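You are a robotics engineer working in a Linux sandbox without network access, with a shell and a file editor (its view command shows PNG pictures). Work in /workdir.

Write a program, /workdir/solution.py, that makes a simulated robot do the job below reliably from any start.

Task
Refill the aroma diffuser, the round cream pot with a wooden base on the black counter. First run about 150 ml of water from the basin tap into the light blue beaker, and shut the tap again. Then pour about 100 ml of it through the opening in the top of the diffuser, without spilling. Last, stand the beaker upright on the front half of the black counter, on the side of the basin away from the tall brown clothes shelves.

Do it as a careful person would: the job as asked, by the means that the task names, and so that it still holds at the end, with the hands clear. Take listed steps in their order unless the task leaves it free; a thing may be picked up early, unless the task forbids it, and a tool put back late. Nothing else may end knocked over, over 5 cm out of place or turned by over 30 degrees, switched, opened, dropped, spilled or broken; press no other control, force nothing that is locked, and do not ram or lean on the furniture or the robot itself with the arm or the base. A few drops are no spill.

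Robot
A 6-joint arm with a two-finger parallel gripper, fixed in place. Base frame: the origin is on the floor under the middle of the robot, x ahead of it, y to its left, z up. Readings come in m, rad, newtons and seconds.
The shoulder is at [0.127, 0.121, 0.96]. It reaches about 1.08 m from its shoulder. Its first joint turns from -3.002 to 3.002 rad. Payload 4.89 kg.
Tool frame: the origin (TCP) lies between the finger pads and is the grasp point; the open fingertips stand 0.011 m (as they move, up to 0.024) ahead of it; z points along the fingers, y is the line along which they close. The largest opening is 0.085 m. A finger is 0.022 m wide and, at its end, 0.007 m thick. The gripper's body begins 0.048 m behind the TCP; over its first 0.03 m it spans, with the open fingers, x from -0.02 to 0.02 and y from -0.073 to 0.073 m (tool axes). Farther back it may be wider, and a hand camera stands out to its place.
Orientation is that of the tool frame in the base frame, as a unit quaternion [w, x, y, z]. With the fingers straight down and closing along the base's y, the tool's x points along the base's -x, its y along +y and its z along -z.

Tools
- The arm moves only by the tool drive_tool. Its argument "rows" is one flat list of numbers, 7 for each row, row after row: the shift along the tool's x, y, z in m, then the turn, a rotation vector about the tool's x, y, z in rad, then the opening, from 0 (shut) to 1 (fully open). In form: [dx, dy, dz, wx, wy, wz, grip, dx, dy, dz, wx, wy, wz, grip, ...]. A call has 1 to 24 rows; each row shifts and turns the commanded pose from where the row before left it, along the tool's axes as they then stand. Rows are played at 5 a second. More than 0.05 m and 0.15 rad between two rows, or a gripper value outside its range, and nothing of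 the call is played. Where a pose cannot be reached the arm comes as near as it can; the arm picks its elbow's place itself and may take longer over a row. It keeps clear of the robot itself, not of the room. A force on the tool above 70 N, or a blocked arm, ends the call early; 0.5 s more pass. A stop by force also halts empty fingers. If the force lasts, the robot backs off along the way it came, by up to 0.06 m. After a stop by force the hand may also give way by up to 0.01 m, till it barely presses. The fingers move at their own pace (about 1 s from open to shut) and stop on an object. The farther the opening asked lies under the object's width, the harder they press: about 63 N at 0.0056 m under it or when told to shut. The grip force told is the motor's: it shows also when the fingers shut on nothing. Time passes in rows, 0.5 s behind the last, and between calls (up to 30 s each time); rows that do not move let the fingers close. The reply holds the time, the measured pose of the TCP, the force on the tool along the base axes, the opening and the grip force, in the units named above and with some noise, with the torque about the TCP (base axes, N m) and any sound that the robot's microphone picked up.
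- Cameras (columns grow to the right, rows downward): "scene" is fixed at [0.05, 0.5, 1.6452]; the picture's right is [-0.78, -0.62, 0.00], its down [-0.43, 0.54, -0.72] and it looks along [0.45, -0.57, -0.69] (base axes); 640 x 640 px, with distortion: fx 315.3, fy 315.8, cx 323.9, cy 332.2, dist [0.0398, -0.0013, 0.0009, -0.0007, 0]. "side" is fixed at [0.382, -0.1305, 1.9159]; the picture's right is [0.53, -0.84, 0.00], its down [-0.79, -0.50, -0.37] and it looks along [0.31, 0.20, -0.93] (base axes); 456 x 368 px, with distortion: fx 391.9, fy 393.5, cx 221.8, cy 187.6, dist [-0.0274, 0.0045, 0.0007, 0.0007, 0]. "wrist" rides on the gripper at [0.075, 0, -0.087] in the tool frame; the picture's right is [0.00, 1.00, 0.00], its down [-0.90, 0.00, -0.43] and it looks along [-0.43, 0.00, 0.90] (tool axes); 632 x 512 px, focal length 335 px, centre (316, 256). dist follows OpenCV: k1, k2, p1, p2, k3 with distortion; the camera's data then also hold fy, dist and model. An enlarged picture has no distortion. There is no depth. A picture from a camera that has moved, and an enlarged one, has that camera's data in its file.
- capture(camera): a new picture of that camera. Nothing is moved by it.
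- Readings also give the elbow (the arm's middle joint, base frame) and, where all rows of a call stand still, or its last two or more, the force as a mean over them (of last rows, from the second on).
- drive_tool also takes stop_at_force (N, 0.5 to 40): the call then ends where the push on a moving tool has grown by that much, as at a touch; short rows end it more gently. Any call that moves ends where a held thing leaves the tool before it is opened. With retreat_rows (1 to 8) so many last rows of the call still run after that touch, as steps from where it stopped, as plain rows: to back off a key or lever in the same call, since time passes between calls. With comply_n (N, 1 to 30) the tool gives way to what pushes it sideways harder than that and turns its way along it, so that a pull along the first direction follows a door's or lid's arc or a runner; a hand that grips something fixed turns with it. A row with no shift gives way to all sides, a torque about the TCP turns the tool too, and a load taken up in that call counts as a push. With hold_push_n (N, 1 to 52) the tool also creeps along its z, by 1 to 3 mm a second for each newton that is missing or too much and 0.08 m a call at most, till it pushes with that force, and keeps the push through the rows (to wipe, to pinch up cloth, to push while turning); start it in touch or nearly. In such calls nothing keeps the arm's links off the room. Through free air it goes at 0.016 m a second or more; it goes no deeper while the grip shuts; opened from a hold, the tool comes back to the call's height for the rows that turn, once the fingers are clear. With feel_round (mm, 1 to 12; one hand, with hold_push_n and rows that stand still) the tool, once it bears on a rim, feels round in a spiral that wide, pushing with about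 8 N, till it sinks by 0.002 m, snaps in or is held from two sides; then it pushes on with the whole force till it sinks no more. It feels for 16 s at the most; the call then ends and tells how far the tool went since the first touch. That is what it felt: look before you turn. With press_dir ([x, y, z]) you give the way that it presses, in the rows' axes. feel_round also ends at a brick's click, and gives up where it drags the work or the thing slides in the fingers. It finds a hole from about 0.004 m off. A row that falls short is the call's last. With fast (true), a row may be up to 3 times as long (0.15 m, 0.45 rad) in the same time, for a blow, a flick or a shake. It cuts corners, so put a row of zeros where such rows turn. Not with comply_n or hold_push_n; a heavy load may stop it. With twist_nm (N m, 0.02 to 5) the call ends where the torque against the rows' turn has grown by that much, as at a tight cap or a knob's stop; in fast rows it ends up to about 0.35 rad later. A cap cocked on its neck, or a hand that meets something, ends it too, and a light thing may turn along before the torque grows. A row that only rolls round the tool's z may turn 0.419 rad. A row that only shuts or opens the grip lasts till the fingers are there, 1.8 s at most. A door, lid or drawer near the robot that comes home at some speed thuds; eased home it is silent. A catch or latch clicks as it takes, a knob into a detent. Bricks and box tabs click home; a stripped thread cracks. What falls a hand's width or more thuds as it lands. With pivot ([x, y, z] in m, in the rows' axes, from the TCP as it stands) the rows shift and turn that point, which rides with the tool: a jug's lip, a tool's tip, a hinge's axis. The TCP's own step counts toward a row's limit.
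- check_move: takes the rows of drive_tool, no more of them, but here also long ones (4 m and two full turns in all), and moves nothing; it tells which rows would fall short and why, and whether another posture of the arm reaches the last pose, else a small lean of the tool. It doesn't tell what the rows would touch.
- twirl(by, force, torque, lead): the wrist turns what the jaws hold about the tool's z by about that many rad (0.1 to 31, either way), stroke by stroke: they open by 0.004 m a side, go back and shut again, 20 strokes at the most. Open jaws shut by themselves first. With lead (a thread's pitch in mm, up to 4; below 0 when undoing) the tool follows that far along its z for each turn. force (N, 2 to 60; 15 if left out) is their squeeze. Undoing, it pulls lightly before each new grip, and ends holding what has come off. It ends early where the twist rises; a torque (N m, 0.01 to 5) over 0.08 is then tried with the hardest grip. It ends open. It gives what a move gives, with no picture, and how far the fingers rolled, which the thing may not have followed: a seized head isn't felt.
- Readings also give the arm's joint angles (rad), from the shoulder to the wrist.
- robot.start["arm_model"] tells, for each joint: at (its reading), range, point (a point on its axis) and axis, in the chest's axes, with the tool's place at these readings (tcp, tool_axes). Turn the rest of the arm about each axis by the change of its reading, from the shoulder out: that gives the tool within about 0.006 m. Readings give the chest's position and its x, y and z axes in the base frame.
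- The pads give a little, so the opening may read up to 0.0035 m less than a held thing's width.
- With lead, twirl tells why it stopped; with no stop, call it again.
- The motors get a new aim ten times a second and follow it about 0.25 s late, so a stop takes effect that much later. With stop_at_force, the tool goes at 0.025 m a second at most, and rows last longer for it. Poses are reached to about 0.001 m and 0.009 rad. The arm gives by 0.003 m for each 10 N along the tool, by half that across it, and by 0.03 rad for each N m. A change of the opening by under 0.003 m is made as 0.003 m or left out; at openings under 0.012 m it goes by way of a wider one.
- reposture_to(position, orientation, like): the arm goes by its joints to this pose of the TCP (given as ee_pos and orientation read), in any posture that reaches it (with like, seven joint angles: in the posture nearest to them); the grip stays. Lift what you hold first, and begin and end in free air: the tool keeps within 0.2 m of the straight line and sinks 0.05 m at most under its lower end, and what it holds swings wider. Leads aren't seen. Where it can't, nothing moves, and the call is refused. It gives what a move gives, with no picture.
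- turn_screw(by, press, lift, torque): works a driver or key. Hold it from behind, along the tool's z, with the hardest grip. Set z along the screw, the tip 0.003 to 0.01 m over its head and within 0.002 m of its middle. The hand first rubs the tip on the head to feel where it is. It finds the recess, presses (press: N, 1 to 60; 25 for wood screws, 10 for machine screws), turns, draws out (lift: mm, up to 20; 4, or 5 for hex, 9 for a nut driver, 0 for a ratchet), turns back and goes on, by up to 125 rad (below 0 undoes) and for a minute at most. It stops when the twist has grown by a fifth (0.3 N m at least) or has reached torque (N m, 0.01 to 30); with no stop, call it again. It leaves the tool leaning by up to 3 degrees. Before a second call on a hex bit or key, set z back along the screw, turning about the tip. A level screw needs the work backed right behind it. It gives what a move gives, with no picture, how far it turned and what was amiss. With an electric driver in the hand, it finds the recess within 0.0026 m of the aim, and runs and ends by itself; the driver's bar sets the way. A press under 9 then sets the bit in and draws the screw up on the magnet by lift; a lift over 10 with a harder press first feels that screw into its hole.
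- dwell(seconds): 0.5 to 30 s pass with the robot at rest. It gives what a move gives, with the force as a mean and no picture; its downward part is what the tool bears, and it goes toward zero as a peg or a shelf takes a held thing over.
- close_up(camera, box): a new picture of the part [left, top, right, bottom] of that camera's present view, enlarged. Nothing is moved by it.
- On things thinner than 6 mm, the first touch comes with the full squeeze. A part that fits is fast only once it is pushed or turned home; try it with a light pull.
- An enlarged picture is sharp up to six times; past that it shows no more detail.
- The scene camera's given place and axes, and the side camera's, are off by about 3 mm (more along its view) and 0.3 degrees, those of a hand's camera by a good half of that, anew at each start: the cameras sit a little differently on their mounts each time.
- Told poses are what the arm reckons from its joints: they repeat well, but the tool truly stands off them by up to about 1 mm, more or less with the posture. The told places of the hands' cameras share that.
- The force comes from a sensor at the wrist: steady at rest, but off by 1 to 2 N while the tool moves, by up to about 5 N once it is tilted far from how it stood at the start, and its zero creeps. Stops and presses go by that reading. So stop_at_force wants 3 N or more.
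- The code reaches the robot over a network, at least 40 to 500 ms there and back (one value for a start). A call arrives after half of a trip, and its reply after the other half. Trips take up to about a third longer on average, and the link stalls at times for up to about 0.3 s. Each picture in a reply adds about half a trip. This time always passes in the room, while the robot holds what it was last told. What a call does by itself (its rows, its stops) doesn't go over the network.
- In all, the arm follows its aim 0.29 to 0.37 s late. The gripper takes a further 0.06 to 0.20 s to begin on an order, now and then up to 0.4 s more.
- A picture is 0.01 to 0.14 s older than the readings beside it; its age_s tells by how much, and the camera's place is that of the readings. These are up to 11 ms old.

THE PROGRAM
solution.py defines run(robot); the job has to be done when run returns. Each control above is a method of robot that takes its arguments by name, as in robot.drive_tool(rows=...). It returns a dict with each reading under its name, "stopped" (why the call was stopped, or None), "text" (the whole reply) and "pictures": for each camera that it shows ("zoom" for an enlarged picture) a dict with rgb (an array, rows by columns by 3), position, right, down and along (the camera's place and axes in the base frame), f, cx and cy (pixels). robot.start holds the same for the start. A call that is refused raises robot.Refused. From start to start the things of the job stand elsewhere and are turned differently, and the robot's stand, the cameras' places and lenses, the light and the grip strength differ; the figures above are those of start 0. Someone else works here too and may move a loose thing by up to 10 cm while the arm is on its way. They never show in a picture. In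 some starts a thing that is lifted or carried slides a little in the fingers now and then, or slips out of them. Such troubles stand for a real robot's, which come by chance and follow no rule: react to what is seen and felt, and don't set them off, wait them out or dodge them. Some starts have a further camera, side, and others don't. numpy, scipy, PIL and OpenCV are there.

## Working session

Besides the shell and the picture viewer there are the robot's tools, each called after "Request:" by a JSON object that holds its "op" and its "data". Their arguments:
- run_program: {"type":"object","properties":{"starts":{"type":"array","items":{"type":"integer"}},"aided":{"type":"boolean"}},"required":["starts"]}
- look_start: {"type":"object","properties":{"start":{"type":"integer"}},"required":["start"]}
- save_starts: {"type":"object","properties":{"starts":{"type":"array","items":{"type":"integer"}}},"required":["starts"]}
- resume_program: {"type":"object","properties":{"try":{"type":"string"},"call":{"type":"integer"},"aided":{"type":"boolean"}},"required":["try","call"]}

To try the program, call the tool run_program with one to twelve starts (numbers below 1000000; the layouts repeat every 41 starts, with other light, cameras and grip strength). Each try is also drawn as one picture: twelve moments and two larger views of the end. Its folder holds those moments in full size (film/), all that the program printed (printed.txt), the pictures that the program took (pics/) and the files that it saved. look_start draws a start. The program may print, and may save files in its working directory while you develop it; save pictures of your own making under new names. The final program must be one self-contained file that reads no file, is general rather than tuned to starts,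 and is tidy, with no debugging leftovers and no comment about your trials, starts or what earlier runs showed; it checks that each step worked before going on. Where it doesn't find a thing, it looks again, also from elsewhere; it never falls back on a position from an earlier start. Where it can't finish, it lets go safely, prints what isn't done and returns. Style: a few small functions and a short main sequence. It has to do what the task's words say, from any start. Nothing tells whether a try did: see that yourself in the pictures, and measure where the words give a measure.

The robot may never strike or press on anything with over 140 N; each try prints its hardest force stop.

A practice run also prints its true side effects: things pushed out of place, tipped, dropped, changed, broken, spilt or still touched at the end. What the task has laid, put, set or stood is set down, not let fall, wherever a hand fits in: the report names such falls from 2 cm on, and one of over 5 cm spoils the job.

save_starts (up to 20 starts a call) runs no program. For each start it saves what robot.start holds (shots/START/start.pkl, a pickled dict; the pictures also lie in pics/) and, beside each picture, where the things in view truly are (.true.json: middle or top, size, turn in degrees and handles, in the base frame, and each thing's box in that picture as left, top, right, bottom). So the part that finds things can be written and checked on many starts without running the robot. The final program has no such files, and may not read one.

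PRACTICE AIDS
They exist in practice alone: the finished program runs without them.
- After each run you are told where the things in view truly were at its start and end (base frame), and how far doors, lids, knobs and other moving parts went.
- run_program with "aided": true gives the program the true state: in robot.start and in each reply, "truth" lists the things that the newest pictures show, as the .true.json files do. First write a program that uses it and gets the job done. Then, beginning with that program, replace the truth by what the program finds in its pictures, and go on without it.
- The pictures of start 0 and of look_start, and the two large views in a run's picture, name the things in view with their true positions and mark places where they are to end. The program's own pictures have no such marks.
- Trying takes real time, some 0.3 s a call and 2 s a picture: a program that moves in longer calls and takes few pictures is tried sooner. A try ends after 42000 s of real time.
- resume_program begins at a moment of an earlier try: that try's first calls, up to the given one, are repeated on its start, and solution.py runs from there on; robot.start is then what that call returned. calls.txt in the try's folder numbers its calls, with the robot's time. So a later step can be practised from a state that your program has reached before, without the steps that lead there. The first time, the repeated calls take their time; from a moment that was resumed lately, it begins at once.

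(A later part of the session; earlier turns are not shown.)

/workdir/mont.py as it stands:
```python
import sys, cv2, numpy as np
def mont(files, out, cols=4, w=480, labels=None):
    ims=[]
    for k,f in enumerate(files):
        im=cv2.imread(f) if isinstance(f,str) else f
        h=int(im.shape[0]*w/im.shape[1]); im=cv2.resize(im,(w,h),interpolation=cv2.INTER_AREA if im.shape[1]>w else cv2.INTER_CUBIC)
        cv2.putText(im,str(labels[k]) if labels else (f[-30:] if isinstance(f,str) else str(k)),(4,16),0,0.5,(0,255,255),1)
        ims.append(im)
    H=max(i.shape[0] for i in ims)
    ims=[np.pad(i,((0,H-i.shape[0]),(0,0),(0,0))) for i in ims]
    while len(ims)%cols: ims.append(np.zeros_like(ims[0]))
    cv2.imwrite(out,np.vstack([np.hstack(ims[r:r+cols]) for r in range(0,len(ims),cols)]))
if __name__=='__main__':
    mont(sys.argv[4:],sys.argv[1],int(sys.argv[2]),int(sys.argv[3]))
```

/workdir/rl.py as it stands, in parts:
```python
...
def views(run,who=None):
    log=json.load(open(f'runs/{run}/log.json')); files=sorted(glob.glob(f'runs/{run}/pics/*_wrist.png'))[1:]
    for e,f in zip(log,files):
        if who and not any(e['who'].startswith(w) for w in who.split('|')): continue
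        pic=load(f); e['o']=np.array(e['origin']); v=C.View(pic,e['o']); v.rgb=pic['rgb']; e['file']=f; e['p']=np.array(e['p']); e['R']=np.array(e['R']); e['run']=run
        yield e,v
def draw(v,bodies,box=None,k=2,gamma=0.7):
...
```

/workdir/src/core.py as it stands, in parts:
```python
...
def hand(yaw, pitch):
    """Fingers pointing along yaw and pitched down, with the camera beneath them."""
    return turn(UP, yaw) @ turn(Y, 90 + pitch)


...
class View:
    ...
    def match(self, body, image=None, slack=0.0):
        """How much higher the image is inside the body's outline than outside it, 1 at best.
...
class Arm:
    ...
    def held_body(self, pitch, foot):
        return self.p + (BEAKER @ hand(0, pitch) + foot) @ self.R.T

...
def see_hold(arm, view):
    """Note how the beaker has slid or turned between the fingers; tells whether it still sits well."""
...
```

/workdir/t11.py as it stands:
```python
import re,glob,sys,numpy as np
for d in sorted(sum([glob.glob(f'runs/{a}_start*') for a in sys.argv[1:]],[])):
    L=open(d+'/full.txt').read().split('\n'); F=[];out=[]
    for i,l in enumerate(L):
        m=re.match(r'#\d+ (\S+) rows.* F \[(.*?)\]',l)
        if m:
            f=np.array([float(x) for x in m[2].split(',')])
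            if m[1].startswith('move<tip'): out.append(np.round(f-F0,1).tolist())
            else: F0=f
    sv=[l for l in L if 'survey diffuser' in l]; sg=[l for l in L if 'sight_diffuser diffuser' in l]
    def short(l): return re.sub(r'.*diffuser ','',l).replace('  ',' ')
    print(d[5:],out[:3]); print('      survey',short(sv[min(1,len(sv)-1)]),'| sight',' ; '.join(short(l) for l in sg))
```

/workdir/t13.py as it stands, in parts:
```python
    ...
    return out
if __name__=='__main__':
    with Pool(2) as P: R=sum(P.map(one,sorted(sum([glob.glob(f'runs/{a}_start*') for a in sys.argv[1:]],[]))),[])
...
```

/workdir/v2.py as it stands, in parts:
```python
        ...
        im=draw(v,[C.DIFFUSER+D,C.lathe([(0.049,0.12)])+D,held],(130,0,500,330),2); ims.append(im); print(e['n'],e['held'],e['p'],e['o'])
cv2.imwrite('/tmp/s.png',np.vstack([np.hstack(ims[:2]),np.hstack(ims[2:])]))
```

Request:
{"op": "run_program", "data": {"starts": [26,37,39,40,100,101,102,103,104,105,106,107], "aided": false}}

```text
start 26: the program ran to its end; ended at 192 s after 102 calls; force stops 0; side effects: none; picture: runs/018_start26/film.png
truly, at the start (base frame, m): water beaker middle [0.543, 0.257, 0.955], turned -28.0 degrees; aroma diffuser middle [0.69, 0.23, 0.96], turned -30.0 degrees; black basin top top [0.61, 0.21, 0.9], turned -90.0 degrees; tissue packet middle [0.803, -0.163, 1.397], turned -89.0 degrees; toothbrush middle [0.805, -0.318, 1.395], turned -86.0 degrees; crumpled trousers middle [0.222, -0.538, 1.09], turned 180.0 degrees; patterned t-shirt middle [0.234, -0.551, 1.17], turned 180.0 degrees; plaster box middle [0.818, -0.076, 1.457], turned -112.0 degrees
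truly, at the end (base frame, m): water beaker middle [0.55, 0.28, 0.955], turned -26.0 degrees; aroma diffuser middle [0.69, 0.23, 0.96], turned -30.0 degrees; black basin top top [0.61, 0.21, 0.9], turned -90.0 degrees; aftershave bottle middle [0.83, 0.076, 1.454], turned -110.0 degrees; travel shampoo bottle middle [0.85, 0.113, 1.431], turned -90.0 degrees; hair wax pot middle [0.87, 0.26, 1.408], turned -90.0 degrees; toothpaste tube middle [0.87, 0.15, 1.462], turned -80.0 degrees; pot lid middle [0.87, 0.26, 1.428], turned -90.0 degrees; micellar water bottle middle [0.84, -0.004, 1.514], turned -115.0 degrees; plaster box middle [0.818, -0.076, 1.457], turned -112.0 degrees; aroma diffuser mist button middle [0.635, 0.191, 0.924], slid to -0.0 (shut 0.0, open 0.003); shower hose middle [0.698, 0.526, 1.217]; tissue packet middle [0.803, -0.163, 1.397], turned -89.0 degrees; mouthwash bottle middle [0.905, 0.055, 1.05], turned -115.0 degrees
truly, parts that move: basin tap lever turns from 0 (shut) to 26 (open) degrees: -0 at the start, -0 to 4.8 on the way, 0 at the end; aroma diffuser mist button slides from 0 (shut) to 3 (open) mm: -0 at the start, -0 to -0 on the way, -0 at the end; bin flap turns from 0 (shut) to 80 (open) degrees: 74 at the start, 74 to 74 on the way, 74 at the end; second pink conditioner bottle cap turns from 0 (shut) to 150 (open) degrees: -0 at the start, -0 to -0 on the way, -0 at the end
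  TIP #88 (46, array([90.,  0.]), 34.4)
Done: drew 146 ml, poured 95 ml and stood the beaker on the counter.

start 37: the program ran to its end; ended at 160 s after 97 calls; force stops 0; side effects: none; picture: runs/018_start37/film.png
truly, at the start (base frame, m): water beaker middle [0.592, 0.048, 0.955], turned -79.0 degrees; aroma diffuser middle [0.669, 0.19, 0.96], turned -143.0 degrees; black basin top top [0.61, 0.16, 0.9], turned -90.0 degrees
truly, at the end (base frame, m): water beaker middle [0.552, 0.09, 0.955], turned -78.0 degrees; aroma diffuser middle [0.669, 0.19, 0.96], turned -143.0 degrees; black basin top top [0.61, 0.16, 0.9], turned -90.0 degrees; aftershave bottle middle [0.83, 0.026, 1.454], turned -110.0 degrees; travel shampoo bottle middle [0.85, 0.063, 1.431], turned -90.0 degrees; hair wax pot middle [0.87, 0.21, 1.408], turned -90.0 degrees; toothpaste tube middle [0.87, 0.1, 1.462], turned -80.0 degrees; pot lid middle [0.87, 0.21, 1.428], turned -90.0 degrees; micellar water bottle middle [0.84, -0.054, 1.514], turned -115.0 degrees; plaster box middle [0.818, -0.126, 1.457], turned -112.0 degrees; shower hose middle [0.698, 0.476, 1.217]; tissue packet middle [0.803, -0.213, 1.397], turned -89.0 degrees; aroma diffuser cord middle [0.775, 0.162, 0.949]; shower lever middle [0.78, 0.506, 1.354], turned to -0.0 degrees (shut 0.0, open 28.0); mouthwash bottle middle [0.905, 0.005, 1.05], turned -115.0 degrees
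truly, parts that move: basin tap lever turns from 0 (shut) to 26 (open) degrees: -0 at the start, -0 to 5.1 on the way, -0 at the end; shower lever turns from 0 (shut) to 28 (open) degrees: -0 at the start, -0 to -0 on the way, -0 at the end; bin flap turns from 0 (shut) to 80 (open) degrees: 74 at the start, 74 to 74 on the way, 74 at the end; aroma diffuser mist button slides from 0 (shut) to 3 (open) mm: -0 at the start, -0 to -0 on the way, -0 at the end
  TIP #83 (55, array([60.,  0.]), 34.3)
Done: drew 155 ml, poured 103 ml and stood the beaker on the counter.

start 39: the program ran to its end; ended at 175 s after 98 calls; force stops 0; side effects: none; picture: runs/018_start39/film.png
truly, at the start (base frame, m): water beaker middle [0.5, 0.182, 0.955], turned 48.0 degrees; aroma diffuser middle [0.585, 0.33, 0.96], turned -27.0 degrees; black basin top top [0.61, 0.26, 0.9], turned -90.0 degrees
truly, at the end (base frame, m): water beaker middle [0.535, 0.211, 0.955], turned 71.0 degrees; aroma diffuser middle [0.585, 0.33, 0.96], turned -27.0 degrees; black basin top top [0.61, 0.26, 0.9], turned -90.0 degrees; travel shampoo bottle middle [0.85, 0.163, 1.431], turned -90.0 degrees; aftershave bottle middle [0.83, 0.126, 1.454], turned -110.0 degrees; hair wax pot middle [0.87, 0.31, 1.408], turned -90.0 degrees; toothpaste tube middle [0.87, 0.2, 1.462], turned -80.0 degrees; pot lid middle [0.87, 0.31, 1.428], turned -90.0 degrees; micellar water bottle middle [0.84, 0.046, 1.514], turned -115.0 degrees; plaster box middle [0.818, -0.026, 1.457], turned -112.0 degrees; aroma diffuser mist button middle [0.532, 0.288, 0.924], slid to -0.0 (shut 0.0, open 0.003); tissue packet middle [0.803, -0.113, 1.397], turned -89.0 degrees; shower lever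 middle [0.78, 0.606, 1.354], turned to -0.0 degrees (shut 0.0, open 28.0); aroma diffuser cord middle [0.74, 0.362, 0.924]; mouthwash bottle middle [0.905, 0.105, 1.05], turned -115.0 degrees
truly, parts that move: basin tap lever turns from 0 (shut) to 26 (open) degrees: -0 at the start, -0 to 5.1 on the way, 0 at the end; shower lever turns from 0 (shut) to 28 (open) degrees: -0 at the start, -0 to -0 on the way, -0 at the end; aroma diffuser mist button slides from 0 (shut) to 3 (open) mm: -0 at the start, -0 to -0 on the way, -0 at the end; bin flap turns from 0 (shut) to 80 (open) degrees: 74 at the start, 74 to 74 on the way, 74 at the end; second pink conditioner bottle cap turns from 0 (shut) to 150 (open) degrees: -0 at the start, -0 to -0 on the way, -0 at the end
  TIP #84 (52, array([0., 0.]), 38.9)
Done: drew 152 ml, poured 96 ml and stood the beaker on the counter.

start 40: the program ran to its end; ended at 174 s after 97 calls; force stops 0; side effects: none; picture: runs/018_start40/film.png
truly, at the start (base frame, m): water beaker middle [0.633, 0.224, 0.955], turned -17.0 degrees; aroma diffuser middle [0.757, 0.274, 0.96], turned 1.0 degrees; black basin top top [0.66, 0.26, 0.9], turned -90.0 degrees; tissue packet middle [0.853, -0.113, 1.397], turned -89.0 degrees; plaster box middle [0.868, -0.026, 1.457], turned -112.0 degrees
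truly, at the end (base frame, m): water beaker middle [0.623, 0.228, 0.955], turned -17.0 degrees; aroma diffuser middle [0.757, 0.274, 0.96], turned 1.0 degrees; black basin top top [0.66, 0.26, 0.9], turned -90.0 degrees; aftershave bottle middle [0.88, 0.126, 1.454], turned -110.0 degrees; travel shampoo bottle middle [0.9, 0.163, 1.431], turned -90.0 degrees; toothpaste tube middle [0.92, 0.2, 1.462], turned -80.0 degrees; hair wax pot middle [0.92, 0.31, 1.408], turned -90.0 degrees; pot lid middle [0.92, 0.31, 1.428], turned -90.0 degrees; micellar water bottle middle [0.89, 0.046, 1.514], turned -115.0 degrees; plaster box middle [0.868, -0.026, 1.457], turned -112.0 degrees; aroma diffuser mist button middle [0.73, 0.212, 0.924], slid to -0.0 (shut 0.0, open 0.003); tissue packet middle [0.853, -0.113, 1.397], turned -89.0 degrees; shower lever middle [0.83, 0.606, 1.354], turned to -0.0 degrees (shut 0.0, open 28.0); mouthwash bottle middle [0.955, 0.105, 1.05], turned -115.0 degrees
truly, parts that move: basin tap lever turns from 0 (shut) to 26 (open) degrees: -0 at the start, -0 to 5 on the way, 0 at the end; aroma diffuser mist button slides from 0 (shut) to 3 (open) mm: -0 at the start, -0 to -0 on the way, -0 at the end; shower lever turns from 0 (shut) to 28 (open) degrees: -0 at the start, -0 to -0 on the way, -0 at the end; bin flap turns from 0 (shut) to 80 (open) degrees: 74 at the start, 74 to 74 on the way, 74 at the end; second pink conditioner bottle cap turns from 0 (shut) to 150 (open) degrees: -0 at the start, -0 to -0 on the way, -0 at the end
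  TIP #83 (51, array([ 90., -15.]), 36.2)
Done: drew 151 ml, poured 97 ml and stood the beaker on the counter.

start 100: the program ran to its end; ended at 178 s after 96 calls; force stops 0; side effects: none; picture: runs/018_start100/film.png
truly, at the start (base frame, m): water beaker middle [0.569, 0.07, 0.955], turned 115.0 degrees; aroma diffuser middle [0.63, 0.299, 0.96], turned 156.0 degrees; black basin top top [0.66, 0.21, 0.9], turned -90.0 degrees
truly, at the end (base frame, m): water beaker middle [0.626, 0.104, 0.955], turned 106.0 degrees; aroma diffuser middle [0.63, 0.299, 0.96], turned 156.0 degrees; black basin top top [0.66, 0.21, 0.9], turned -90.0 degrees; travel shampoo bottle middle [0.9, 0.113, 1.431], turned -90.0 degrees; aftershave bottle middle [0.88, 0.076, 1.454], turned -110.0 degrees; hair wax pot middle [0.92, 0.26, 1.408], turned -90.0 degrees; toothpaste tube middle [0.92, 0.15, 1.462], turned -80.0 degrees; pot lid middle [0.92, 0.26, 1.428], turned -90.0 degrees; micellar water bottle middle [0.89, -0.004, 1.514], turned -115.0 degrees; plaster box middle [0.868, -0.076, 1.457], turned -112.0 degrees; shower hose middle [0.748, 0.526, 1.217]; tissue packet middle [0.853, -0.163, 1.397], turned -89.0 degrees; aroma diffuser cord middle [0.747, 0.217, 0.913]; shower lever middle [0.83, 0.556, 1.354], turned to -0.0 degrees (shut 0.0, open 28.0); mouthwash bottle middle [0.955, 0.055, 1.05], turned -115.0 degrees
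truly, parts that move: basin tap lever turns from 0 (shut) to 26 (open) degrees: -0 at the start, -0 to 5.6 on the way, 0 at the end; shower lever turns from 0 (shut) to 28 (open) degrees: -0 at the start, -0 to -0 on the way, -0 at the end; bin flap turns from 0 (shut) to 80 (open) degrees: 74 at the start, 74 to 74 on the way, 74 at the end; second pink conditioner bottle cap turns from 0 (shut) to 150 (open) degrees: -0 at the start, -0 to -0 on the way, -0 at the end
  TIP #82 (67, array([ 0., 15.]), 35.8)
Done: drew 167 ml, poured 100 ml and stood the beaker on the counter.

start 101: the program ran to its end; ended at 258 s after 158 calls; force stops 0; side effects: none; picture: runs/018_start101/film.png
truly, at the start (base frame, m): water beaker middle [0.584, 0.221, 0.955], turned -5.0 degrees; aroma diffuser middle [0.722, 0.212, 0.96], turned 110.0 degrees; black basin top top [0.61, 0.16, 0.9], turned -90.0 degrees
truly, at the end (base frame, m): water beaker middle [0.515, 0.113, 0.955], turned 0.0 degrees; aroma diffuser middle [0.722, 0.212, 0.96], turned 110.0 degrees; black basin top top [0.61, 0.16, 0.9], turned -90.0 degrees; aftershave bottle middle [0.83, 0.026, 1.454], turned -110.0 degrees; travel shampoo bottle middle [0.85, 0.063, 1.431], turned -90.0 degrees; hair wax pot middle [0.87, 0.21, 1.408], turned -90.0 degrees; toothpaste tube middle [0.87, 0.1, 1.462], turned -80.0 degrees; pot lid middle [0.87, 0.21, 1.428], turned -90.0 degrees; micellar water bottle middle [0.84, -0.054, 1.514], turned -115.0 degrees; plaster box middle [0.818, -0.126, 1.457], turned -112.0 degrees; tissue packet middle [0.803, -0.213, 1.397], turned -89.0 degrees; aroma diffuser cord middle [0.74, 0.14, 0.912]
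truly, parts that move: basin tap lever turns from 0 (shut) to 26 (open) degrees: -0 at the start, -0 to 4.9 on the way, 0 at the end; bin flap turns from 0 (shut) to 80 (open) degrees: 74 at the start, 74 to 74 on the way, 74 at the end; second pink conditioner bottle cap turns from 0 (shut) to 150 (open) degrees: -0 at the start, -0 to -0 on the way, -0 at the end
pour_water: the beaker has slid too far in the fingers
pour_water: the beaker has slid too far in the fingers
pour_water: the beaker has slid too far in the fingers
  TIP #144 (46, array([-30.,  30.]), 34.9)
Done: drew 146 ml, poured 96 ml and stood the beaker on the counter.

start 102: the program ran to its end; ended at 198 s after 115 calls; force stops 0; side effects: none; picture: runs/018_start102/film.png
truly, at the start (base frame, m): water beaker middle [0.673, 0.131, 0.955], turned -98.0 degrees; aroma diffuser middle [0.618, 0.301, 0.96], turned -119.0 degrees; black basin top top [0.56, 0.21, 0.9], turned -90.0 degrees
truly, at the end (base frame, m): water beaker middle [0.441, 0.239, 0.955], turned -103.0 degrees; aroma diffuser middle [0.618, 0.301, 0.96], turned -119.0 degrees; black basin top top [0.56, 0.21, 0.9], turned -90.0 degrees; aftershave bottle middle [0.78, 0.076, 1.454], turned -110.0 degrees; travel shampoo bottle middle [0.8, 0.113, 1.431], turned -90.0 degrees; toothpaste tube middle [0.82, 0.15, 1.462], turned -80.0 degrees; micellar water bottle middle [0.79, -0.004, 1.514], turned -115.0 degrees; plaster box middle [0.768, -0.076, 1.457], turned -112.0 degrees; tissue packet middle [0.753, -0.163, 1.397], turned -89.0 degrees; aroma diffuser mist button middle [0.578, 0.355, 0.924], slid to -0.0 (shut 0.0, open 0.003); mouthwash bottle middle [0.855, 0.055, 1.05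], turned -115.0 degrees
truly, parts that move: basin tap lever turns from 0 (shut) to 26 (open) degrees: -0 at the start, -0 to 4.9 on the way, 0 at the end; aroma diffuser mist button slides from 0 (shut) to 3 (open) mm: -0 at the start, -0 to -0 on the way, -0 at the end; bin flap turns from 0 (shut) to 80 (open) degrees: 74 at the start, 74 to 74 on the way, 74 at the end; second pink conditioner bottle cap turns from 0 (shut) to 150 (open) degrees: -0 at the start, -0 to -0 on the way, -0 at the end
  TIP #101 (43, array([-15.,  30.]), 34.1)
Done: drew 143 ml, poured 100 ml and stood the beaker on the counter.

start 103: the program ran to its end; ended at 172 s after 98 calls; force stops 0; side effects: none; picture: runs/018_start103/film.png
truly, at the start (base frame, m): water beaker middle [0.431, 0.146, 0.955], turned 134.0 degrees; aroma diffuser middle [0.704, 0.173, 0.96], turned 2.0 degrees; black basin top top [0.56, 0.21, 0.9], turned -90.0 degrees; tissue packet middle [0.753, -0.163, 1.397], turned -89.0 degrees; plaster box middle [0.768, -0.076, 1.457], turned -112.0 degrees; aftershave bottle middle [0.78, 0.076, 1.454], turned -110.0 degrees; travel shampoo bottle middle [0.8, 0.113, 1.431], turned -90.0 degrees; micellar water bottle middle [0.79, -0.004, 1.514], turned -115.0 degrees; aroma diffuser mist button middle [0.679, 0.111, 0.924], slid to -0.0 (shut 0.0, open 0.003); toothpaste tube middle [0.82, 0.15, 1.462], turned -80.0 degrees; tooth mug middle [0.815, -0.178, 1.44], turned -90.0 degrees
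truly, at the end (base frame, m): water beaker middle [0.446, 0.183, 0.955], turned 134.0 degrees; aroma diffuser middle [0.704, 0.173, 0.96], turned 2.0 degrees; black basin top top [0.56, 0.21, 0.9], turned -90.0 degrees; travel shampoo bottle middle [0.8, 0.113, 1.431], turned -90.0 degrees; aftershave bottle middle [0.78, 0.076, 1.454], turned -110.0 degrees; hair wax pot middle [0.82, 0.26, 1.408], turned -90.0 degrees; toothpaste tube middle [0.82, 0.15, 1.462], turned -80.0 degrees; pot lid middle [0.82, 0.26, 1.428], turned -90.0 degrees; micellar water bottle middle [0.79, -0.004, 1.514], turned -115.0 degrees; plaster box middle [0.768, -0.076, 1.457], turned -112.0 degrees; shower hose middle [0.648, 0.526, 1.217]; tissue packet middle [0.753, -0.163, 1.397], turned -89.0 degrees; aroma diffuser mist button middle [0.679, 0.111, 0.924], slid to -0.0 (shut 0.0, open 0.003); aroma diffuser cord middle [0.696, 0.283, 0.924]; mouthwash bottle middle [0.855, 0.055, 1.05], turned -115.0 degrees
truly, parts that move: aroma diffuser mist button slides from 0 (shut) to 3 (open) mm: -0 at the start, -0 to -0 on the way, -0 at the end; basin tap lever turns from 0 (shut) to 26 (open) degrees: -0 at the start, -0 to 5 on the way, 0 at the end; bin flap turns from 0 (shut) to 80 (open) degrees: 74 at the start, 74 to 74 on the way, 74 at the end; second pink conditioner bottle cap turns from 0 (shut) to 150 (open) degrees: -0 at the start, -0 to -0 on the way, -0 at the end
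  TIP #82 (51, array([ 90., -15.]), 35.0)
Done: drew 151 ml, poured 99 ml and stood the beaker on the counter.

start 104: the program ran to its end; ended at 196 s after 102 calls; force stops 0; side effects: none; picture: runs/018_start104/film.png
truly, at the start (base frame, m): water beaker middle [0.466, 0.211, 0.955], turned -113.0 degrees; aroma diffuser middle [0.674, 0.151, 0.96], turned 165.0 degrees; black basin top top [0.56, 0.16, 0.9], turned -90.0 degrees
truly, at the end (base frame, m): water beaker middle [0.547, 0.111, 0.955], turned -113.0 degrees; aroma diffuser middle [0.674, 0.151, 0.96], turned 165.0 degrees; black basin top top [0.56, 0.16, 0.9], turned -90.0 degrees; aftershave bottle middle [0.78, 0.026, 1.454], turned -110.0 degrees; travel shampoo bottle middle [0.8, 0.063, 1.431], turned -90.0 degrees; hair wax pot middle [0.82, 0.21, 1.408], turned -90.0 degrees; toothpaste tube middle [0.82, 0.1, 1.462], turned -80.0 degrees; micellar water bottle middle [0.79, -0.054, 1.514], turned -115.0 degrees; plaster box middle [0.768, -0.126, 1.457], turned -112.0 degrees; tissue packet middle [0.753, -0.213, 1.397], turned -89.0 degrees; mouthwash bottle middle [0.855, 0.005, 1.05], turned -115.0 degrees
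truly, parts that move: basin tap lever turns from 0 (shut) to 26 (open) degrees: -0 at the start, -0 to 4.9 on the way, 0 at the end; bin flap turns from 0 (shut) to 80 (open) degrees: 74 at the start, 74 to 74 on the way, 74 at the end; second pink conditioner bottle cap turns from 0 (shut) to 150 (open) degrees: -0 at the start, -0 to -0 on the way, -0 at the end
  TIP #88 (49, array([ 60., -15.]), 35.8)
Done: drew 149 ml, poured 101 ml and stood the beaker on the counter.

start 105: the program ran to its end; ended at 182 s after 100 calls; force stops 0; side effects: none; picture: runs/018_start105/film.png
truly, at the start (base frame, m): water beaker middle [0.483, 0.09, 0.955], turned 90.0 degrees; aroma diffuser middle [0.694, 0.281, 0.96], turned -21.0 degrees; black basin top top [0.61, 0.21, 0.9], turned -90.0 degrees
truly, at the end (base frame, m): water beaker middle [0.652, 0.158, 0.955], turned 121.0 degrees; aroma diffuser middle [0.694, 0.281, 0.96], turned -21.0 degrees; black basin top top [0.61, 0.21, 0.9], turned -90.0 degrees; aftershave bottle middle [0.83, 0.076, 1.454], turned -110.0 degrees; travel shampoo bottle middle [0.85, 0.113, 1.431], turned -90.0 degrees; hair wax pot middle [0.87, 0.26, 1.408], turned -90.0 degrees; toothpaste tube middle [0.87, 0.15, 1.462], turned -80.0 degrees; pot lid middle [0.87, 0.26, 1.428], turned -90.0 degrees; micellar water bottle middle [0.84, -0.004, 1.514], turned -115.0 degrees; plaster box middle [0.818, -0.076, 1.457], turned -112.0 degrees; shower hose middle [0.698, 0.526, 1.217]; aroma diffuser mist button middle [0.646, 0.234, 0.924], slid to -0.0 (shut 0.0, open 0.003); tissue packet middle [0.803, -0.163, 1.397], turned -89.0 degrees; shower lever middle [0.78, 0.556, 1.354], turned to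 -0.0 degrees (shut 0.0, open 28.0); mouthwash bottle middle [0.905, 0.055, 1.05], turned -115.0 degrees
truly, parts that move: basin tap lever turns from 0 (shut) to 26 (open) degrees: -0 at the start, -0 to 5.1 on the way, 0 at the end; aroma diffuser mist button slides from 0 (shut) to 3 (open) mm: -0 at the start, -0 to -0 on the way, -0 at the end; shower lever turns from 0 (shut) to 28 (open) degrees: -0 at the start, -0 to -0 on the way, -0 at the end; bin flap turns from 0 (shut) to 80 (open) degrees: 74 at the start, 74 to 74 on the way, 74 at the end; second pink conditioner bottle cap turns from 0 (shut) to 150 (open) degrees: -0 at the start, -0 to -0 on the way, -0 at the end
  TIP #86 (49, array([-30.,  30.]), 34.3)
Done: drew 149 ml, poured 99 ml and stood the beaker on the counter.

start 106: the program ran to its end; ended at 178 s after 107 calls; force stops 0; side effects: none; picture: runs/018_start106/film.png
truly, at the start (base frame, m): water beaker middle [0.571, 0.214, 0.955], turned -166.0 degrees; aroma diffuser middle [0.71, 0.209, 0.96], turned -105.0 degrees; black basin top top [0.66, 0.21, 0.9], turned -90.0 degrees
truly, at the end (base frame, m): water beaker middle [0.597, 0.203, 0.955], turned 159.0 degrees; aroma diffuser middle [0.71, 0.209, 0.96], turned -105.0 degrees; black basin top top [0.66, 0.21, 0.9], turned -90.0 degrees; aftershave bottle middle [0.88, 0.076, 1.454], turned -110.0 degrees; travel shampoo bottle middle [0.9, 0.113, 1.431], turned -90.0 degrees; hair wax pot middle [0.92, 0.26, 1.408], turned -90.0 degrees; toothpaste tube middle [0.92, 0.15, 1.462], turned -80.0 degrees; pot lid middle [0.92, 0.26, 1.428], turned -90.0 degrees; micellar water bottle middle [0.89, -0.004, 1.514], turned -115.0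 degrees; plaster box middle [0.868, -0.076, 1.457], turned -112.0 degrees; shower hose middle [0.748, 0.526, 1.217]; aroma diffuser cord middle [0.818, 0.224, 0.97]; aroma diffuser mist button middle [0.658, 0.252, 0.924], slid to -0.0 (shut 0.0, open 0.003); tissue packet middle [0.853, -0.163, 1.397], turned -89.0 degrees; shower lever middle [0.83, 0.556, 1.354], turned to -0.0 degrees (shut 0.0, open 28.0); mouthwash bottle middle [0.955, 0.055, 1.05], turned -115.0 degrees
truly, parts that move: basin tap lever turns from 0 (shut) to 26 (open) degrees: -0 at the start, -0 to 5.1 on the way, 0 at the end; aroma diffuser mist button slides from 0 (shut) to 3 (open) mm: -0 at the start, -0 to -0 on the way, -0 at the end; shower lever turns from 0 (shut) to 28 (open) degrees: -0 at the start, -0 to -0 on the way, -0 at the end; bin flap turns from 0 (shut) to 80 (open) degrees: 74 at the start, 74 to 74 on the way, 74 at the end; second pink conditioner bottle cap turns from 0 (shut) to 150 (open) degrees: -0 at the start, -0 to -0 on the way, -0 at the end
  TIP #93 (51, array([60.,  0.]), 34.5)
Done: drew 151 ml, poured 97 ml and stood the beaker on the counter.

start 107: the program ran to its end; ended at 165 s after 99 calls; force stops 0; side effects: none; picture: runs/018_start107/film.png
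truly, at the start (base frame, m): water beaker middle [0.564, 0.264, 0.955], turned -69.0 degrees; aroma diffuser middle [0.74, 0.107, 0.96], turned -178.0 degrees; black basin top top [0.61, 0.16, 0.9], turned -90.0 degrees
truly, at the end (base frame, m): water beaker middle [0.573, 0.128, 0.955], turned -110.0 degrees; aroma diffuser middle [0.74, 0.107, 0.96], turned -178.0 degrees; black basin top top [0.61, 0.16, 0.9], turned -90.0 degrees; aftershave bottle middle [0.83, 0.026, 1.454], turned -110.0 degrees; travel shampoo bottle middle [0.85, 0.063, 1.431], turned -90.0 degrees; hair wax pot middle [0.87, 0.21, 1.408], turned -90.0 degrees; toothpaste tube middle [0.87, 0.1, 1.462], turned -80.0 degrees; pot lid middle [0.87, 0.21, 1.428], turned -90.0 degrees; micellar water bottle middle [0.84, -0.054, 1.514], turned -115.0 degrees; plaster box middle [0.818, -0.126, 1.457], turned -112.0 degrees; tissue packet middle [0.803, -0.213, 1.397], turned -89.0 degrees; mouthwash bottle middle [0.905, 0.005, 1.05], turned -115.0 degrees
truly, parts that move: basin tap lever turns from 0 (shut) to 26 (open) degrees: -0 at the start, -0 to 5.1 on the way, 0 at the end; bin flap turns from 0 (shut) to 80 (open) degrees: 74 at the start, 74 to 74 on the way, 74 at the end; second pink conditioner bottle cap turns from 0 (shut) to 150 (open) degrees: -0 at the start, -0 to -0 on the way, -0 at the end; aroma diffuser mist button slides from 0 (shut) to 3 (open) mm: -0 at the start, -0 to -0 on the way, -0 at the end
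  TIP #85 (49, array([ 75., -15.]), 34.8)
Done: drew 149 ml, poured 97 ml and stood the beaker on the counter.
```

```bash
cd /workdir; grep -v "^#.*\(close_in\|survey\|measure_water\)" runs/018_start101/full.txt | cut -c1-170 | sed -n '66,175p'; echo; grep -h "dwell\|MEASURE_WATER\|SEE_LEVER\|catch_water\|swing_lever" runs/018_start100/full.txt | cut -c1-150
```

```text
  SEE #68 beaker_in_place beaker [-0.1552  0.4276] z -0.7 q 0.69 err None
  SEE #70 beaker_in_place beaker [-0.1546  0.4273] z -1.1 q 0.67 err None
#71 grip<pick_up<pour_water rows 1 p [-0.155   0.4274  0.9857] F [0.8, 1.2, 0.4] w 0.0683 41.6 t 122.3  
#72 move<pick_up<pour_water rows 8 p [-0.1548  0.4269  1.1353] F [1.4, 1.6, -2.3] w 0.0694 47.8 t 124.6  
  SEE_HOLD #73 ('pitch 28.0 foot [  -5.7    0.  -102. ] q 0.56 tilt 7.2', None)
pour_water: the beaker has slid too far in the fingers
  FREE_SPOT #73 (array([-0.135,  0.385,  0.9  ]), 209)
#74 move<travel<put_down rows 2 p [-0.1291  0.3846  1.1521] F [1.5, 1.8, -2.3] w 0.0694 47.9 t 127.1  
#75 move<put_down<make_safe rows 7 p [-0.1297  0.3846  1.0317] F [1.1, 1.5, -2.0] w 0.0694 47.2 t 129.2  
  SEE_HOLD #76 ('pitch 24.6 foot [ -8.5   0.  -91.1] q 0.62 tilt 3.7', None)
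#77 move<put_down<make_safe rows 3 p [-0.1268  0.3853  1.0065] F [1.3, 1.8, -1.7] w 0.0694 46.9 t 131.5  
#78 move<put_down<make_safe rows 8 p [-0.1258  0.3859  0.9989] F [1.5, 1.9, -0.1] w 0.0694 46.9 t 133.0 stopped in row 4: the force on the tool changed by as much as was 
#79 grip<put_down<make_safe rows 1 p [-0.1258  0.3859  0.9989] F [1.2, 1.4, 0.3] w 0.0846 0.1 t 134.3  
#80 move<put_down<make_safe rows 6 p [-0.2174  0.3849  1.0535] F [1.9, 1.7, -0.3] w 0.0846 0.1 t 136.3  
  SEE #81 beaker_in_place beaker [-0.124   0.3885] z -1.6 q 0.63 err None
#82 grip<make_safe<persist rows 1 p [-0.2172  0.3848  1.0534] F [2.0, 1.8, -0.4] w 0.0846 0.1 t 137.7  
#83 move<make_safe<persist rows 2 p [-0.2539  0.3849  1.0691] F [1.4, 1.4, -0.3] w 0.0846 0.0 t 138.9  
  SEE #85 survey beaker [-0.123   0.3897] z -0.0 q 0.81 err None
  SEE #85 survey diffuser [-0.0046  0.4882] z 1.0 q 0.83 err None
  MEASURE_WATER #85 146.1
  SEE #87 beaker_in_place beaker [-0.1235  0.3885] z -1.0 q 0.71 err None
  SEE #89 beaker_in_place beaker [-0.1236  0.3885] z -0.6 q 0.67 err None
  SEE #91 beaker_in_place beaker [-0.1231  0.3888] z -0.8 q 0.68 err None
#92 grip<pick_up<pour_water rows 1 p [-0.1239  0.3882  0.986 ] F [1.0, 1.5, 0.6] w 0.0683 49.5 t 154.7  
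#93 move<pick_up<pour_water rows 8 p [-0.1228  0.3887  1.1355] F [1.6, 1.1, -2.6] w 0.0694 49.6 t 157.1  
  SEE_HOLD #94 ('pitch 29.2 foot [ -10.2    0.  -102. ] q 0.58 tilt 5.8', None)
pour_water: the beaker has slid too far in the fingers
  FREE_SPOT #94 (array([-0.175,  0.425,  0.9  ]), 146)
#95 move<travel<put_down rows 2 p [-0.1647  0.425   1.1521] F [1.9, 1.7, -2.0] w 0.0694 50.1 t 159.0  
#96 move<put_down<make_safe rows 7 p [-0.1642  0.4249  1.0319] F [1.3, 1.5, -1.9] w 0.0694 49.6 t 161.2  
  SEE_HOLD #97 ('pitch 25.5 foot [-17.1   0.  -87.7] q 0.67 tilt 3.3', None)
#98 move<put_down<make_safe rows 3 p [-0.1581  0.4246  1.0028] F [1.6, 1.6, -2.1] w 0.0694 49.9 t 163.3  
#99 move<put_down<make_safe rows 8 p [-0.158   0.4248  0.9976] F [2.0, 1.7, -0.2] w 0.0694 50.2 t 164.7 stopped in row 4: the force on the tool changed by as much as was 
#100 grip<put_down<make_safe rows 1 p [-0.158   0.4248  0.9976] F [1.7, 1.7, -0.1] w 0.0846 0.0 t 166.0  
#101 move<put_down<make_safe rows 6 p [-0.2561  0.4247  1.0546] F [2.4, 2.0, -0.8] w 0.0846 0.1 t 167.9  
  SEE #102 beaker_in_place beaker [-0.1597  0.4268] z -1.5 q 0.78 err None
#103 grip<make_safe<persist rows 1 p [-0.2564  0.4245  1.0544] F [2.0, 2.2, -0.3] w 0.0846 0.0 t 169.2  
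#104 move<make_safe<persist rows 2 p [-0.2921  0.4245  1.0713] F [1.9, 1.7, -0.4] w 0.0846 0.2 t 170.3  
  SEE #106 survey beaker [-0.1578  0.4257] z -0.2 q 0.79 err None
  SEE #106 survey diffuser [-0.0038  0.4883] z 0.9 q 0.81 err None
  MEASURE_WATER #106 146.1
  SEE #108 beaker_in_place beaker [-0.159  0.427] z -1.2 q 0.76 err None
  SEE #110 beaker_in_place beaker [-0.1595  0.427 ] z -0.5 q 0.70 err None
  SEE #112 beaker_in_place beaker [-0.1588  0.4271] z -0.7 q 0.70 err None
#113 grip<pick_up<pour_water rows 1 p [-0.1597  0.4271  0.986 ] F [1.2, 1.5, -0.1] w 0.0683 49.1 t 186.5  
#114 move<pick_up<pour_water rows 8 p [-0.1599  0.4266  1.1359] F [1.4, 1.8, -2.2] w 0.069 49.7 t 188.8  
  SEE_HOLD #115 ('pitch 35.0 foot [  1.3   0.  -85.9] q 0.52 tilt 0.2', None)
pour_water: the beaker has slid too far in the fingers
  FREE_SPOT #115 (array([-0.155,  0.405,  0.9  ]), 201)
#116 move<travel<put_down rows 1 p [-0.1563  0.4057  1.1353] F [1.2, 1.8, -1.9] w 0.069 50.3 t 190.8  
#117 move<put_down<make_safe rows 6 p [-0.156   0.4049  1.0167] F [1.6, 1.7, -2.0] w 0.0683 48.6 t 192.8  
  SEE_HOLD #118 ('pitch 27.4 foot [  4.1   0.  -88.6] q 0.70 tilt 7.8', None)
#119 move<put_down<make_safe rows 2 p [-0.1598  0.4051  1.0035] F [1.8, 1.7, -1.8] w 0.0683 49.0 t 194.8  
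#120 move<put_down<make_safe rows 8 p [-0.1598  0.405   0.9874] F [1.6, 1.5, 0.4] w 0.0683 48.5 t 196.8 stopped in row 7: the force on the tool changed by as much as was 
#121 grip<put_down<make_safe rows 1 p [-0.1594  0.4052  0.9869] F [1.7, 1.5, 0.1] w 0.085 0.1 t 198.1  
#122 move<put_down<make_safe rows 6 p [-0.2346  0.4052  1.0577] F [2.2, 1.6, -0.1] w 0.085 0.0 t 200.1  
  SEE #123 beaker_in_place beaker [-0.1562  0.4071] z -1.2 q 0.69 err None
#124 grip<make_safe<persist rows 1 p [-0.2346  0.4051  1.0577] F [2.1, 1.6, -0.1] w 0.085 0.1 t 201.5  
#125 move<make_safe<persist rows 2 p [-0.2702  0.4054  1.076 ] F [1.9, 1.7, 0.2] w 0.085 0.1 t 202.7  
  SEE #127 survey beaker [-0.1553  0.4063] z -0.2 q 0.79 err None
  SEE #127 survey diffuser [-0.0048  0.4878] z 0.9 q 0.83 err None
  MEASURE_WATER #127 146.1
  SEE #129 beaker_in_place beaker [-0.156   0.4074] z -1.0 q 0.72 err None
  SEE #131 beaker_in_place beaker [-0.1558  0.4076] z -0.6 q 0.70 err None
  SEE #133 beaker_in_place beaker [-0.1557  0.4074] z -0.8 q 0.67 err None
#134 grip<pick_up<pour_water rows 1 p [-0.1554  0.407   0.9856] F [2.3, 1.3, 2.0] w 0.0683 41.4 t 218.1  
#135 move<pick_up<pour_water rows 8 p [-0.1549  0.4077  1.1354] F [1.6, 1.6, -2.3] w 0.0683 41.4 t 220.4  
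  SEE_HOLD #136 ('pitch 34.9 foot [ -0.2   0.  -85.8] q 0.63 tilt 0.2', None)
#137 move<travel<aim rows 6 p [-0.0287  0.5023  1.1336] F [1.4, 1.1, -2.0] w 0.0683 42.1 t 223.2  
  SEE_HOLD #138 ('pitch 34.8 foot [  0.7   0.  -87. ] q 0.80 tilt 0.3', None)
  SEE #138 sight_diffuser diffuser [-0.0107  0.487 ] z 1.3 q 0.42 err None
#139 move<sweep<tip rows 11 p [-0.0406  0.5032  1.1076] F [0.8, 0.7, -1.1] w 0.0683 41.5 t 227.4  
  SEE_HOLD #140 ('pitch 34.9 foot [  0.9   0.  -86. ] q 0.91 tilt 41.7', None)
#141 move<sweep<tip rows 21 p [-0.042   0.5046  1.1067] F [0.7, 0.7, -0.4] w 0.0683 41.0 t 233.1  
  SEE_HOLD #142 ('pitch 35.1 foot [  1.3   0.  -86.1] q 0.90 tilt 41.8', None)
#143 move<sweep<tip rows 6 p [-0.0347  0.5003  1.1336] F [1.7, 1.4, -1.0] w 0.0683 40.0 t 235.8  
  SEE_HOLD #144 ('pitch 34.9 foot [  1.    0.  -86.6] q 0.80 tilt 0.1', None)
  TIP #144 (46, array([-30.,  30.]), 34.9)
  FREE_SPOT #144 (array([-0.215,  0.385,  0.9  ]), 200)
#145 move<travel<put_down rows 8 p [-0.2164  0.3855  1.1369] F [1.7, 1.4, -1.0] w 0.0683 40.3 t 239.3  
#146 move<put_down<pour_water rows 7 p [-0.2155  0.3853  1.0175] F [1.5, 1.6, -0.7] w 0.0683 40.4 t 241.5  
  SEE_HOLD #147 ('pitch 34.9 foot [  0.8   0.  -86.8] q 0.80 tilt 0.2', None)
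#148 move<put_down<pour_water rows 2 p [-0.2155  0.3849  1.0013] F [1.5, 1.4, -0.8] w 0.0683 41.0 t 243.3  
#149 move<put_down<pour_water rows 8 p [-0.215   0.3849  0.9857] F [1.6, 1.9, 2.7] w 0.0683 41.1 t 245.3 stopped in row 7: the force on the tool changed by as much as was
#150 grip<put_down<pour_water rows 1 p [-0.2153  0.385   0.9857] F [1.5, 1.2, -0.1] w 0.085 0.1 t 246.6  
#151 move<put_down<pour_water rows 6 p [-0.2892  0.3852  1.067 ] F [1.9, 1.0, -0.6] w 0.085 0.1 t 248.6  
  SEE #152 beaker_in_place beaker [-0.2151  0.3875] z -1.1 q 0.75 err None
  SEE #154 survey beaker [-0.2126  0.3849] z -0.1 q 0.84 err None
  SEE #154 survey diffuser [-0.0046  0.4878] z 0.9 q 0.82 err None
  SEE #156 measure_water beaker [-0.2124  0.3875] z 3.7 q 0.89 err None
  MEASURE_WATER #156 49.9
  SEE #158 survey beaker [-0.2115  0.3853] z 0.2 q 0.83 err None
  SEE #158 survey diffuser [-0.0043  0.4879] z 1.1 q 0.83 err None
Done: drew 146 ml, poured 96 ml and stood the beaker on the counter.

  MEASURE_WATER #4 0.0
  SEE_LEVER #9 (0.0, None)
#10 move<swing_lever<set_tap rows 4 p [0.0831 0.011  1.0267] F [-0.2, 0.9, 0.8] w 0.0425 0.0 t 19.4  
#11 grip<swing_lever<set_tap rows 1 p [0.083  0.0085 1.027 ] F [0.6, -3.8, 0.5] w 0.0136 54.3 t 21.3  
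#12 move<swing_lever<set_tap rows 4 p [0.0862 0.0086 1.0345] F [1.1, -3.0, -1.1] w 0.0136 54.4 t 23.1  
#13 move<swing_lever<set_tap rows 1 p [0.0872 0.0086 1.0359] F [-0.9, -2.6, 0.8] w 0.0136 54.8 t 24.2  
#14 grip<swing_lever<set_tap rows 1 p [0.0873 0.0107 1.0361] F [0.2, 0.6, 0.3] w 0.0429 0.2 t 26.0  
#15 move<swing_lever<set_tap rows 4 p [0.043  0.0126 1.0839] F [-0.1, 0.7, -0.2] w 0.0429 0.1 t 27.8  
  SEE_LEVER #17 (6.0, None)
#28 move<travel<catch_water rows 11 p [-0.0638  0.0114  1.0505] F [0.5, 1.0, -0.3] w 0.0704 49.6 t 52.8  
#30 move<catch_water<draw_water rows 6 p [-0.0251  0.0108  0.9019] F [-0.1, 0.3, -0.1] w 0.0704 49.6 t 56.0  
#32 move<catch_water<draw_water rows 5 p [0.0436 0.0113 0.9017] F [-0.3, 1.0, -0.4] w 0.0704 49.5 t 59.1  
#33 dwell t 60.9 [-0.18, 0.84, -0.51]
#34 dwell t 62.7 [-0.15, 0.87, -0.72]
#35 dwell t 64.5 [-0.14, 0.86, -0.86]
#36 dwell t 66.3 [-0.13, 0.85, -1.07]
#37 dwell t 68.1 [-0.13, 0.89, -1.25]
#38 dwell t 69.8 [-0.12, 0.89, -1.46]
#39 dwell t 71.7 [-0.1, 0.87, -1.66]
#40 move<catch_water<draw_water rows 12 p [-0.0661  0.0107  1.0517] F [0.4, 0.8, -1.6] w 0.0704 52.8 t 76.2  
  SEE_LEVER #52 (5.75, None)
#53 move<swing_lever<set_tap rows 4 p [0.0876 0.0103 1.0371] F [0.1, 0.8, 0.5] w 0.0429 0.1 t 99.9  
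#54 grip<swing_lever<set_tap rows 1 p [0.0876 0.0085 1.0369] F [0.4, -2.8, 0.4] w 0.0136 54.4 t 101.8  
#55 move<swing_lever<set_tap rows 5 p [0.0835 0.0088 1.0278] F [5.4, -4.6, 3.9] w 0.0136 54.4 t 103.8  
#56 move<swing_lever<set_tap rows 1 p [0.0833 0.0088 1.0274] F [8.5, -3.3, 8.0] w 0.0136 54.4 t 105.0  
#57 grip<swing_lever<set_tap rows 1 p [0.0833 0.0088 1.0274] F [0.4, 0.9, 1.1] w 0.0429 0.0 t 107.2  
#58 move<swing_lever<set_tap rows 4 p [0.0403 0.012  1.0794] F [0.2, 1.2, 0.3] w 0.0429 0.1 t 108.9  
  SEE_LEVER #60 (0.0, None)
  MEASURE_WATER #65 167.4
  MEASURE_WATER #65 167.4
  MEASURE_WATER #94 67.4
```

```bash
cd /workdir && python3 t11.py 018 | cut -c1-260; python3 margins.py 017 018 2>&1 | cut -c1-230 | head -50
```

```text
018_start100 []
      survey [-0.1467 0.5247] z 0.4 q 0.77 err None | sight [-0.1526 0.5216] z 3.4 q 0.46 err None
018_start101 []
      survey [-0.0041 0.4886] z 1.0 q 0.81 err None | sight [-0.0107 0.487 ] z 1.3 q 0.42 err None
018_start102 []
      survey [-0.0599 0.5238] z -0.0 q 0.79 err None | sight [-0.0597 0.525 ] z -1.1 q 0.39 err None
018_start103 []
      survey [0.0282 0.3969] z 0.5 q 0.87 err None | sight [0.0242 0.3902] z 2.0 q 0.35 err None
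018_start104 []
      survey [0.0009 0.4267] z 0.6 q 0.82 err None | sight None z -0.2 q 0.23 err None ; [-0.0068 0.4198] z 2.5 q 0.63 err None ; None z -1.3 q 0.32 err None
018_start105 []
      survey [-0.0339 0.5047] z 0.3 q 0.74 err None | sight [-0.0334 0.5056] z 1.7 q 0.44 err None
018_start106 []
      survey [-0.0669 0.4335] z -0.1 q 0.88 err None | sight None z 0.7 q 0.21 err None ; [-0.069 0.431] z -1.0 q 0.74 err None ; [-0.0667 0.4327] z 1.6 q 0.43 err None
018_start107 []
      survey [0.0137 0.3817] z 0.5 q 0.80 err None | sight None z -0.5 q 0.26 err None ; [0.0114 0.3807] z 1.6 q 0.64 err None ; [0.0136 0.3815] z 1.1 q 0.47 err None
018_start26 []
      survey [-0.036  0.4539] z 0.3 q 0.79 err None | sight None z 0.4 q 0.26 err None ; [-0.0375 0.4521] z -0.8 q 0.74 err None ; [-0.0352 0.4568] z 1.7 q 0.39 err None
018_start37 []
      survey [-0.0605 0.4629] z 0.5 q 0.84 err None | sight [-0.0578 0.4666] z 1.7 q 0.41 err None
018_start39 []
      survey [-0.1416 0.5053] z 0.2 q 0.72 err None | sight [-0.1465 0.5027] z 3.0 q 0.50 err None
018_start40 []
      survey [-0.0196 0.4501] z 0.5 q 0.82 err None | sight [-0.0197 0.4482] z 1.1 q 0.45 err None
find_basin basin top 48 med 0.89 [(0.82, '017_35', '2', ''), (0.83, '017_34', '4', ''), (0.84, '017_33', '4', '')]
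survey beaker 99 med 0.83 [(0.3, '018_103', '92', 'MISS'), (0.73, '017_35', '60', ''), (0.73, '018_107', '62', '')]
survey diffuser 98 med 0.81 [(0.67, '018_105', '96', ''), (0.68, '017_32', '6', ''), (0.7, '017_32', '60', '')]
beaker_in_place beaker 219 med 0.84 [(0.32, '018_106', '21', 'MISS'), (0.37, '017_31', '20', 'MISS'), (0.47, '018_102', '72', 'MISS')]
hold 276 med 0.8 [(0.52, '018_101', '115', ''), (0.56, '018_101', '73', ''), (0.57, '017_39', '30', '')]
measure_water beaker 45 med 0.93 [(0.88, '017_35', '62', ''), (0.89, '017_35', '96', ''), (0.89, '018_101', '156', '')]
sight_diffuser diffuser 40 med 0.42 [(0.06, '017_38', '82', 'MISS'), (0.18, '017_28', '84', 'MISS'), (0.2, '017_38', '86', 'MISS')]
017_start37 #76 move<tip<pour_water rows 11 p [-0.0742  0.4387  1.0968] F [0.0, 2.4, 11.7] w 0.0688 43.8 t 126.5
017_start37 SEE_HOLD #79 ('pitch 26.6 foot [ -3.8   0.  -85.7] q 0.87 tilt 49.1', None)
017_start37 SEE_HOLD #81 ('pitch 24.4 foot [ -4.7   0.  -85.5] q 0.82 tilt 2.2', None)
017_start37 SEE_HOLD #85 ('pitch 24.1 foot [ -3.5   0.  -85.7] q 0.77 tilt 0.4', None)
017_start39 SEE_HOLD #30 ('pitch 50.5 foot [  1.4   0.  -78.2] q 0.57 tilt 3.9', None)
018_start101 SEE_HOLD #44 ('pitch 53.0 foot [ -1.3   0.  -76.5] q 0.79 tilt 1.0', None)
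018_start101 SEE_HOLD #73 ('pitch 28.0 foot [  -5.7    0.  -102. ] q 0.56 tilt 7.2', None)
018_start101 SEE_HOLD #76 ('pitch 24.6 foot [ -8.5   0.  -91.1] q 0.62 tilt 3.7', None)
018_start101 SEE_HOLD #94 ('pitch 29.2 foot [ -10.2    0.  -102. ] q 0.58 tilt 5.8', None)
018_start101 SEE_HOLD #97 ('pitch 25.5 foot [-17.1   0.  -87.7] q 0.67 tilt 3.3', None)
018_start101 SEE_HOLD #118 ('pitch 27.4 foot [  4.1   0.  -88.6] q 0.70 tilt 7.8', None)
018_start106 SEE_HOLD #96 ('pitch 32.7 foot [-13.4   0.  -75.7] q 0.63 tilt 1.7', None)
018_start39 SEE_HOLD #87 ('pitch 39.9 foot [  0.    0.  -80.6] q 0.83 tilt 0.9', None)
```

```bash
cd /workdir && cat > v3.py <<'E'
from rl import *
class Rb: start={}
class A(C.Arm):
    p=None; R=None
import importlib
def hold_sheet(items,out='/tmp/s.png',cols=3):
    ims=[]
    for run,ns in items:
        for e,v in views(run):
            if e['n'] in ns:
                a=A(Rb); a.p=e['p']; a.R=e['R']; a.held=(e['held'][0],np.array(e['held'][1])); ok=C.see_hold(a,v)
                b=a.held_body(*a.held); q=(v.match(b,v.blue,0.003)+v.match(b))/2
                im=draw(v,[b],(130,0,500,512),1.3); cv2.putText(im,f"{run[4:]} #{e['n']} {a.held[0]:.1f} {(C.hand(0,a.held[0])@a.held[1]*1000).round()} q{q:.2f}",(5,20),0,0.5,(0,255,255),2); ims.append(im)
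    while len(ims)%cols: ims.append(ims[0]*0)
    cv2.imwrite(out,np.vstack([np.hstack(ims[i:i+cols]) for i in range(0,len(ims),cols)]))
if __name__=='__main__': hold_sheet([('018_start101',(73,76,94,97,115,136)),('018_start106',(96,)),('017_start39',(30,))],cols=4)
E
python3 v3.py; grep "SEE_HOLD\|put_down" runs/018_start106/full.txt | tail -12 | cut -c1-150
```

```text
  SEE_HOLD #85 ('pitch 34.1 foot [  1.8   0.  -88. ] q 0.80 tilt 0.3', None)
  SEE_HOLD #87 ('pitch 34.4 foot [  1.7   0.  -87.8] q 0.85 tilt 0.3', None)
  SEE_HOLD #89 ('pitch 34.5 foot [  2.   0. -87.] q 0.88 tilt 42.0', None)
  SEE_HOLD #91 ('pitch 35.5 foot [ -0.2   0.  -85.4] q 0.84 tilt 41.0', None)
  SEE_HOLD #93 ('pitch 34.5 foot [  1.6   0.  -87.8] q 0.85 tilt 1.3', None)
#94 move<travel<put_down rows 8 p [-0.1977  0.4241  1.1375] F [4.1, 1.6, 1.1] w 0.0695 42.7 t 159.3  
#95 move<put_down<pour_water rows 6 p [-0.1957  0.4245  1.0177] F [3.3, 2.2, 1.2] w 0.0695 42.9 t 161.3  
  SEE_HOLD #96 ('pitch 32.7 foot [-13.4   0.  -75.7] q 0.63 tilt 1.7', None)
#97 move<put_down<pour_water rows 4 p [-0.1814  0.425   0.9905] F [3.3, 2.3, 1.7] w 0.0695 42.4 t 163.7  
#98 move<put_down<pour_water rows 8 p [-0.1813  0.4248  0.9871] F [3.3, 1.5, 3.6] w 0.0695 43.0 t 165.0 stopped in row 4: the force on the tool change
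#99 grip<put_down<pour_water rows 1 p [-0.1814  0.4247  0.9871] F [3.7, 1.4, 2.4] w 0.0853 0.1 t 166.3  
#100 move<put_down<pour_water rows 6 p [-0.2704  0.4257  1.0646] F [4.0, 2.4, 0.8] w 0.0853 0.0 t 168.2  
```

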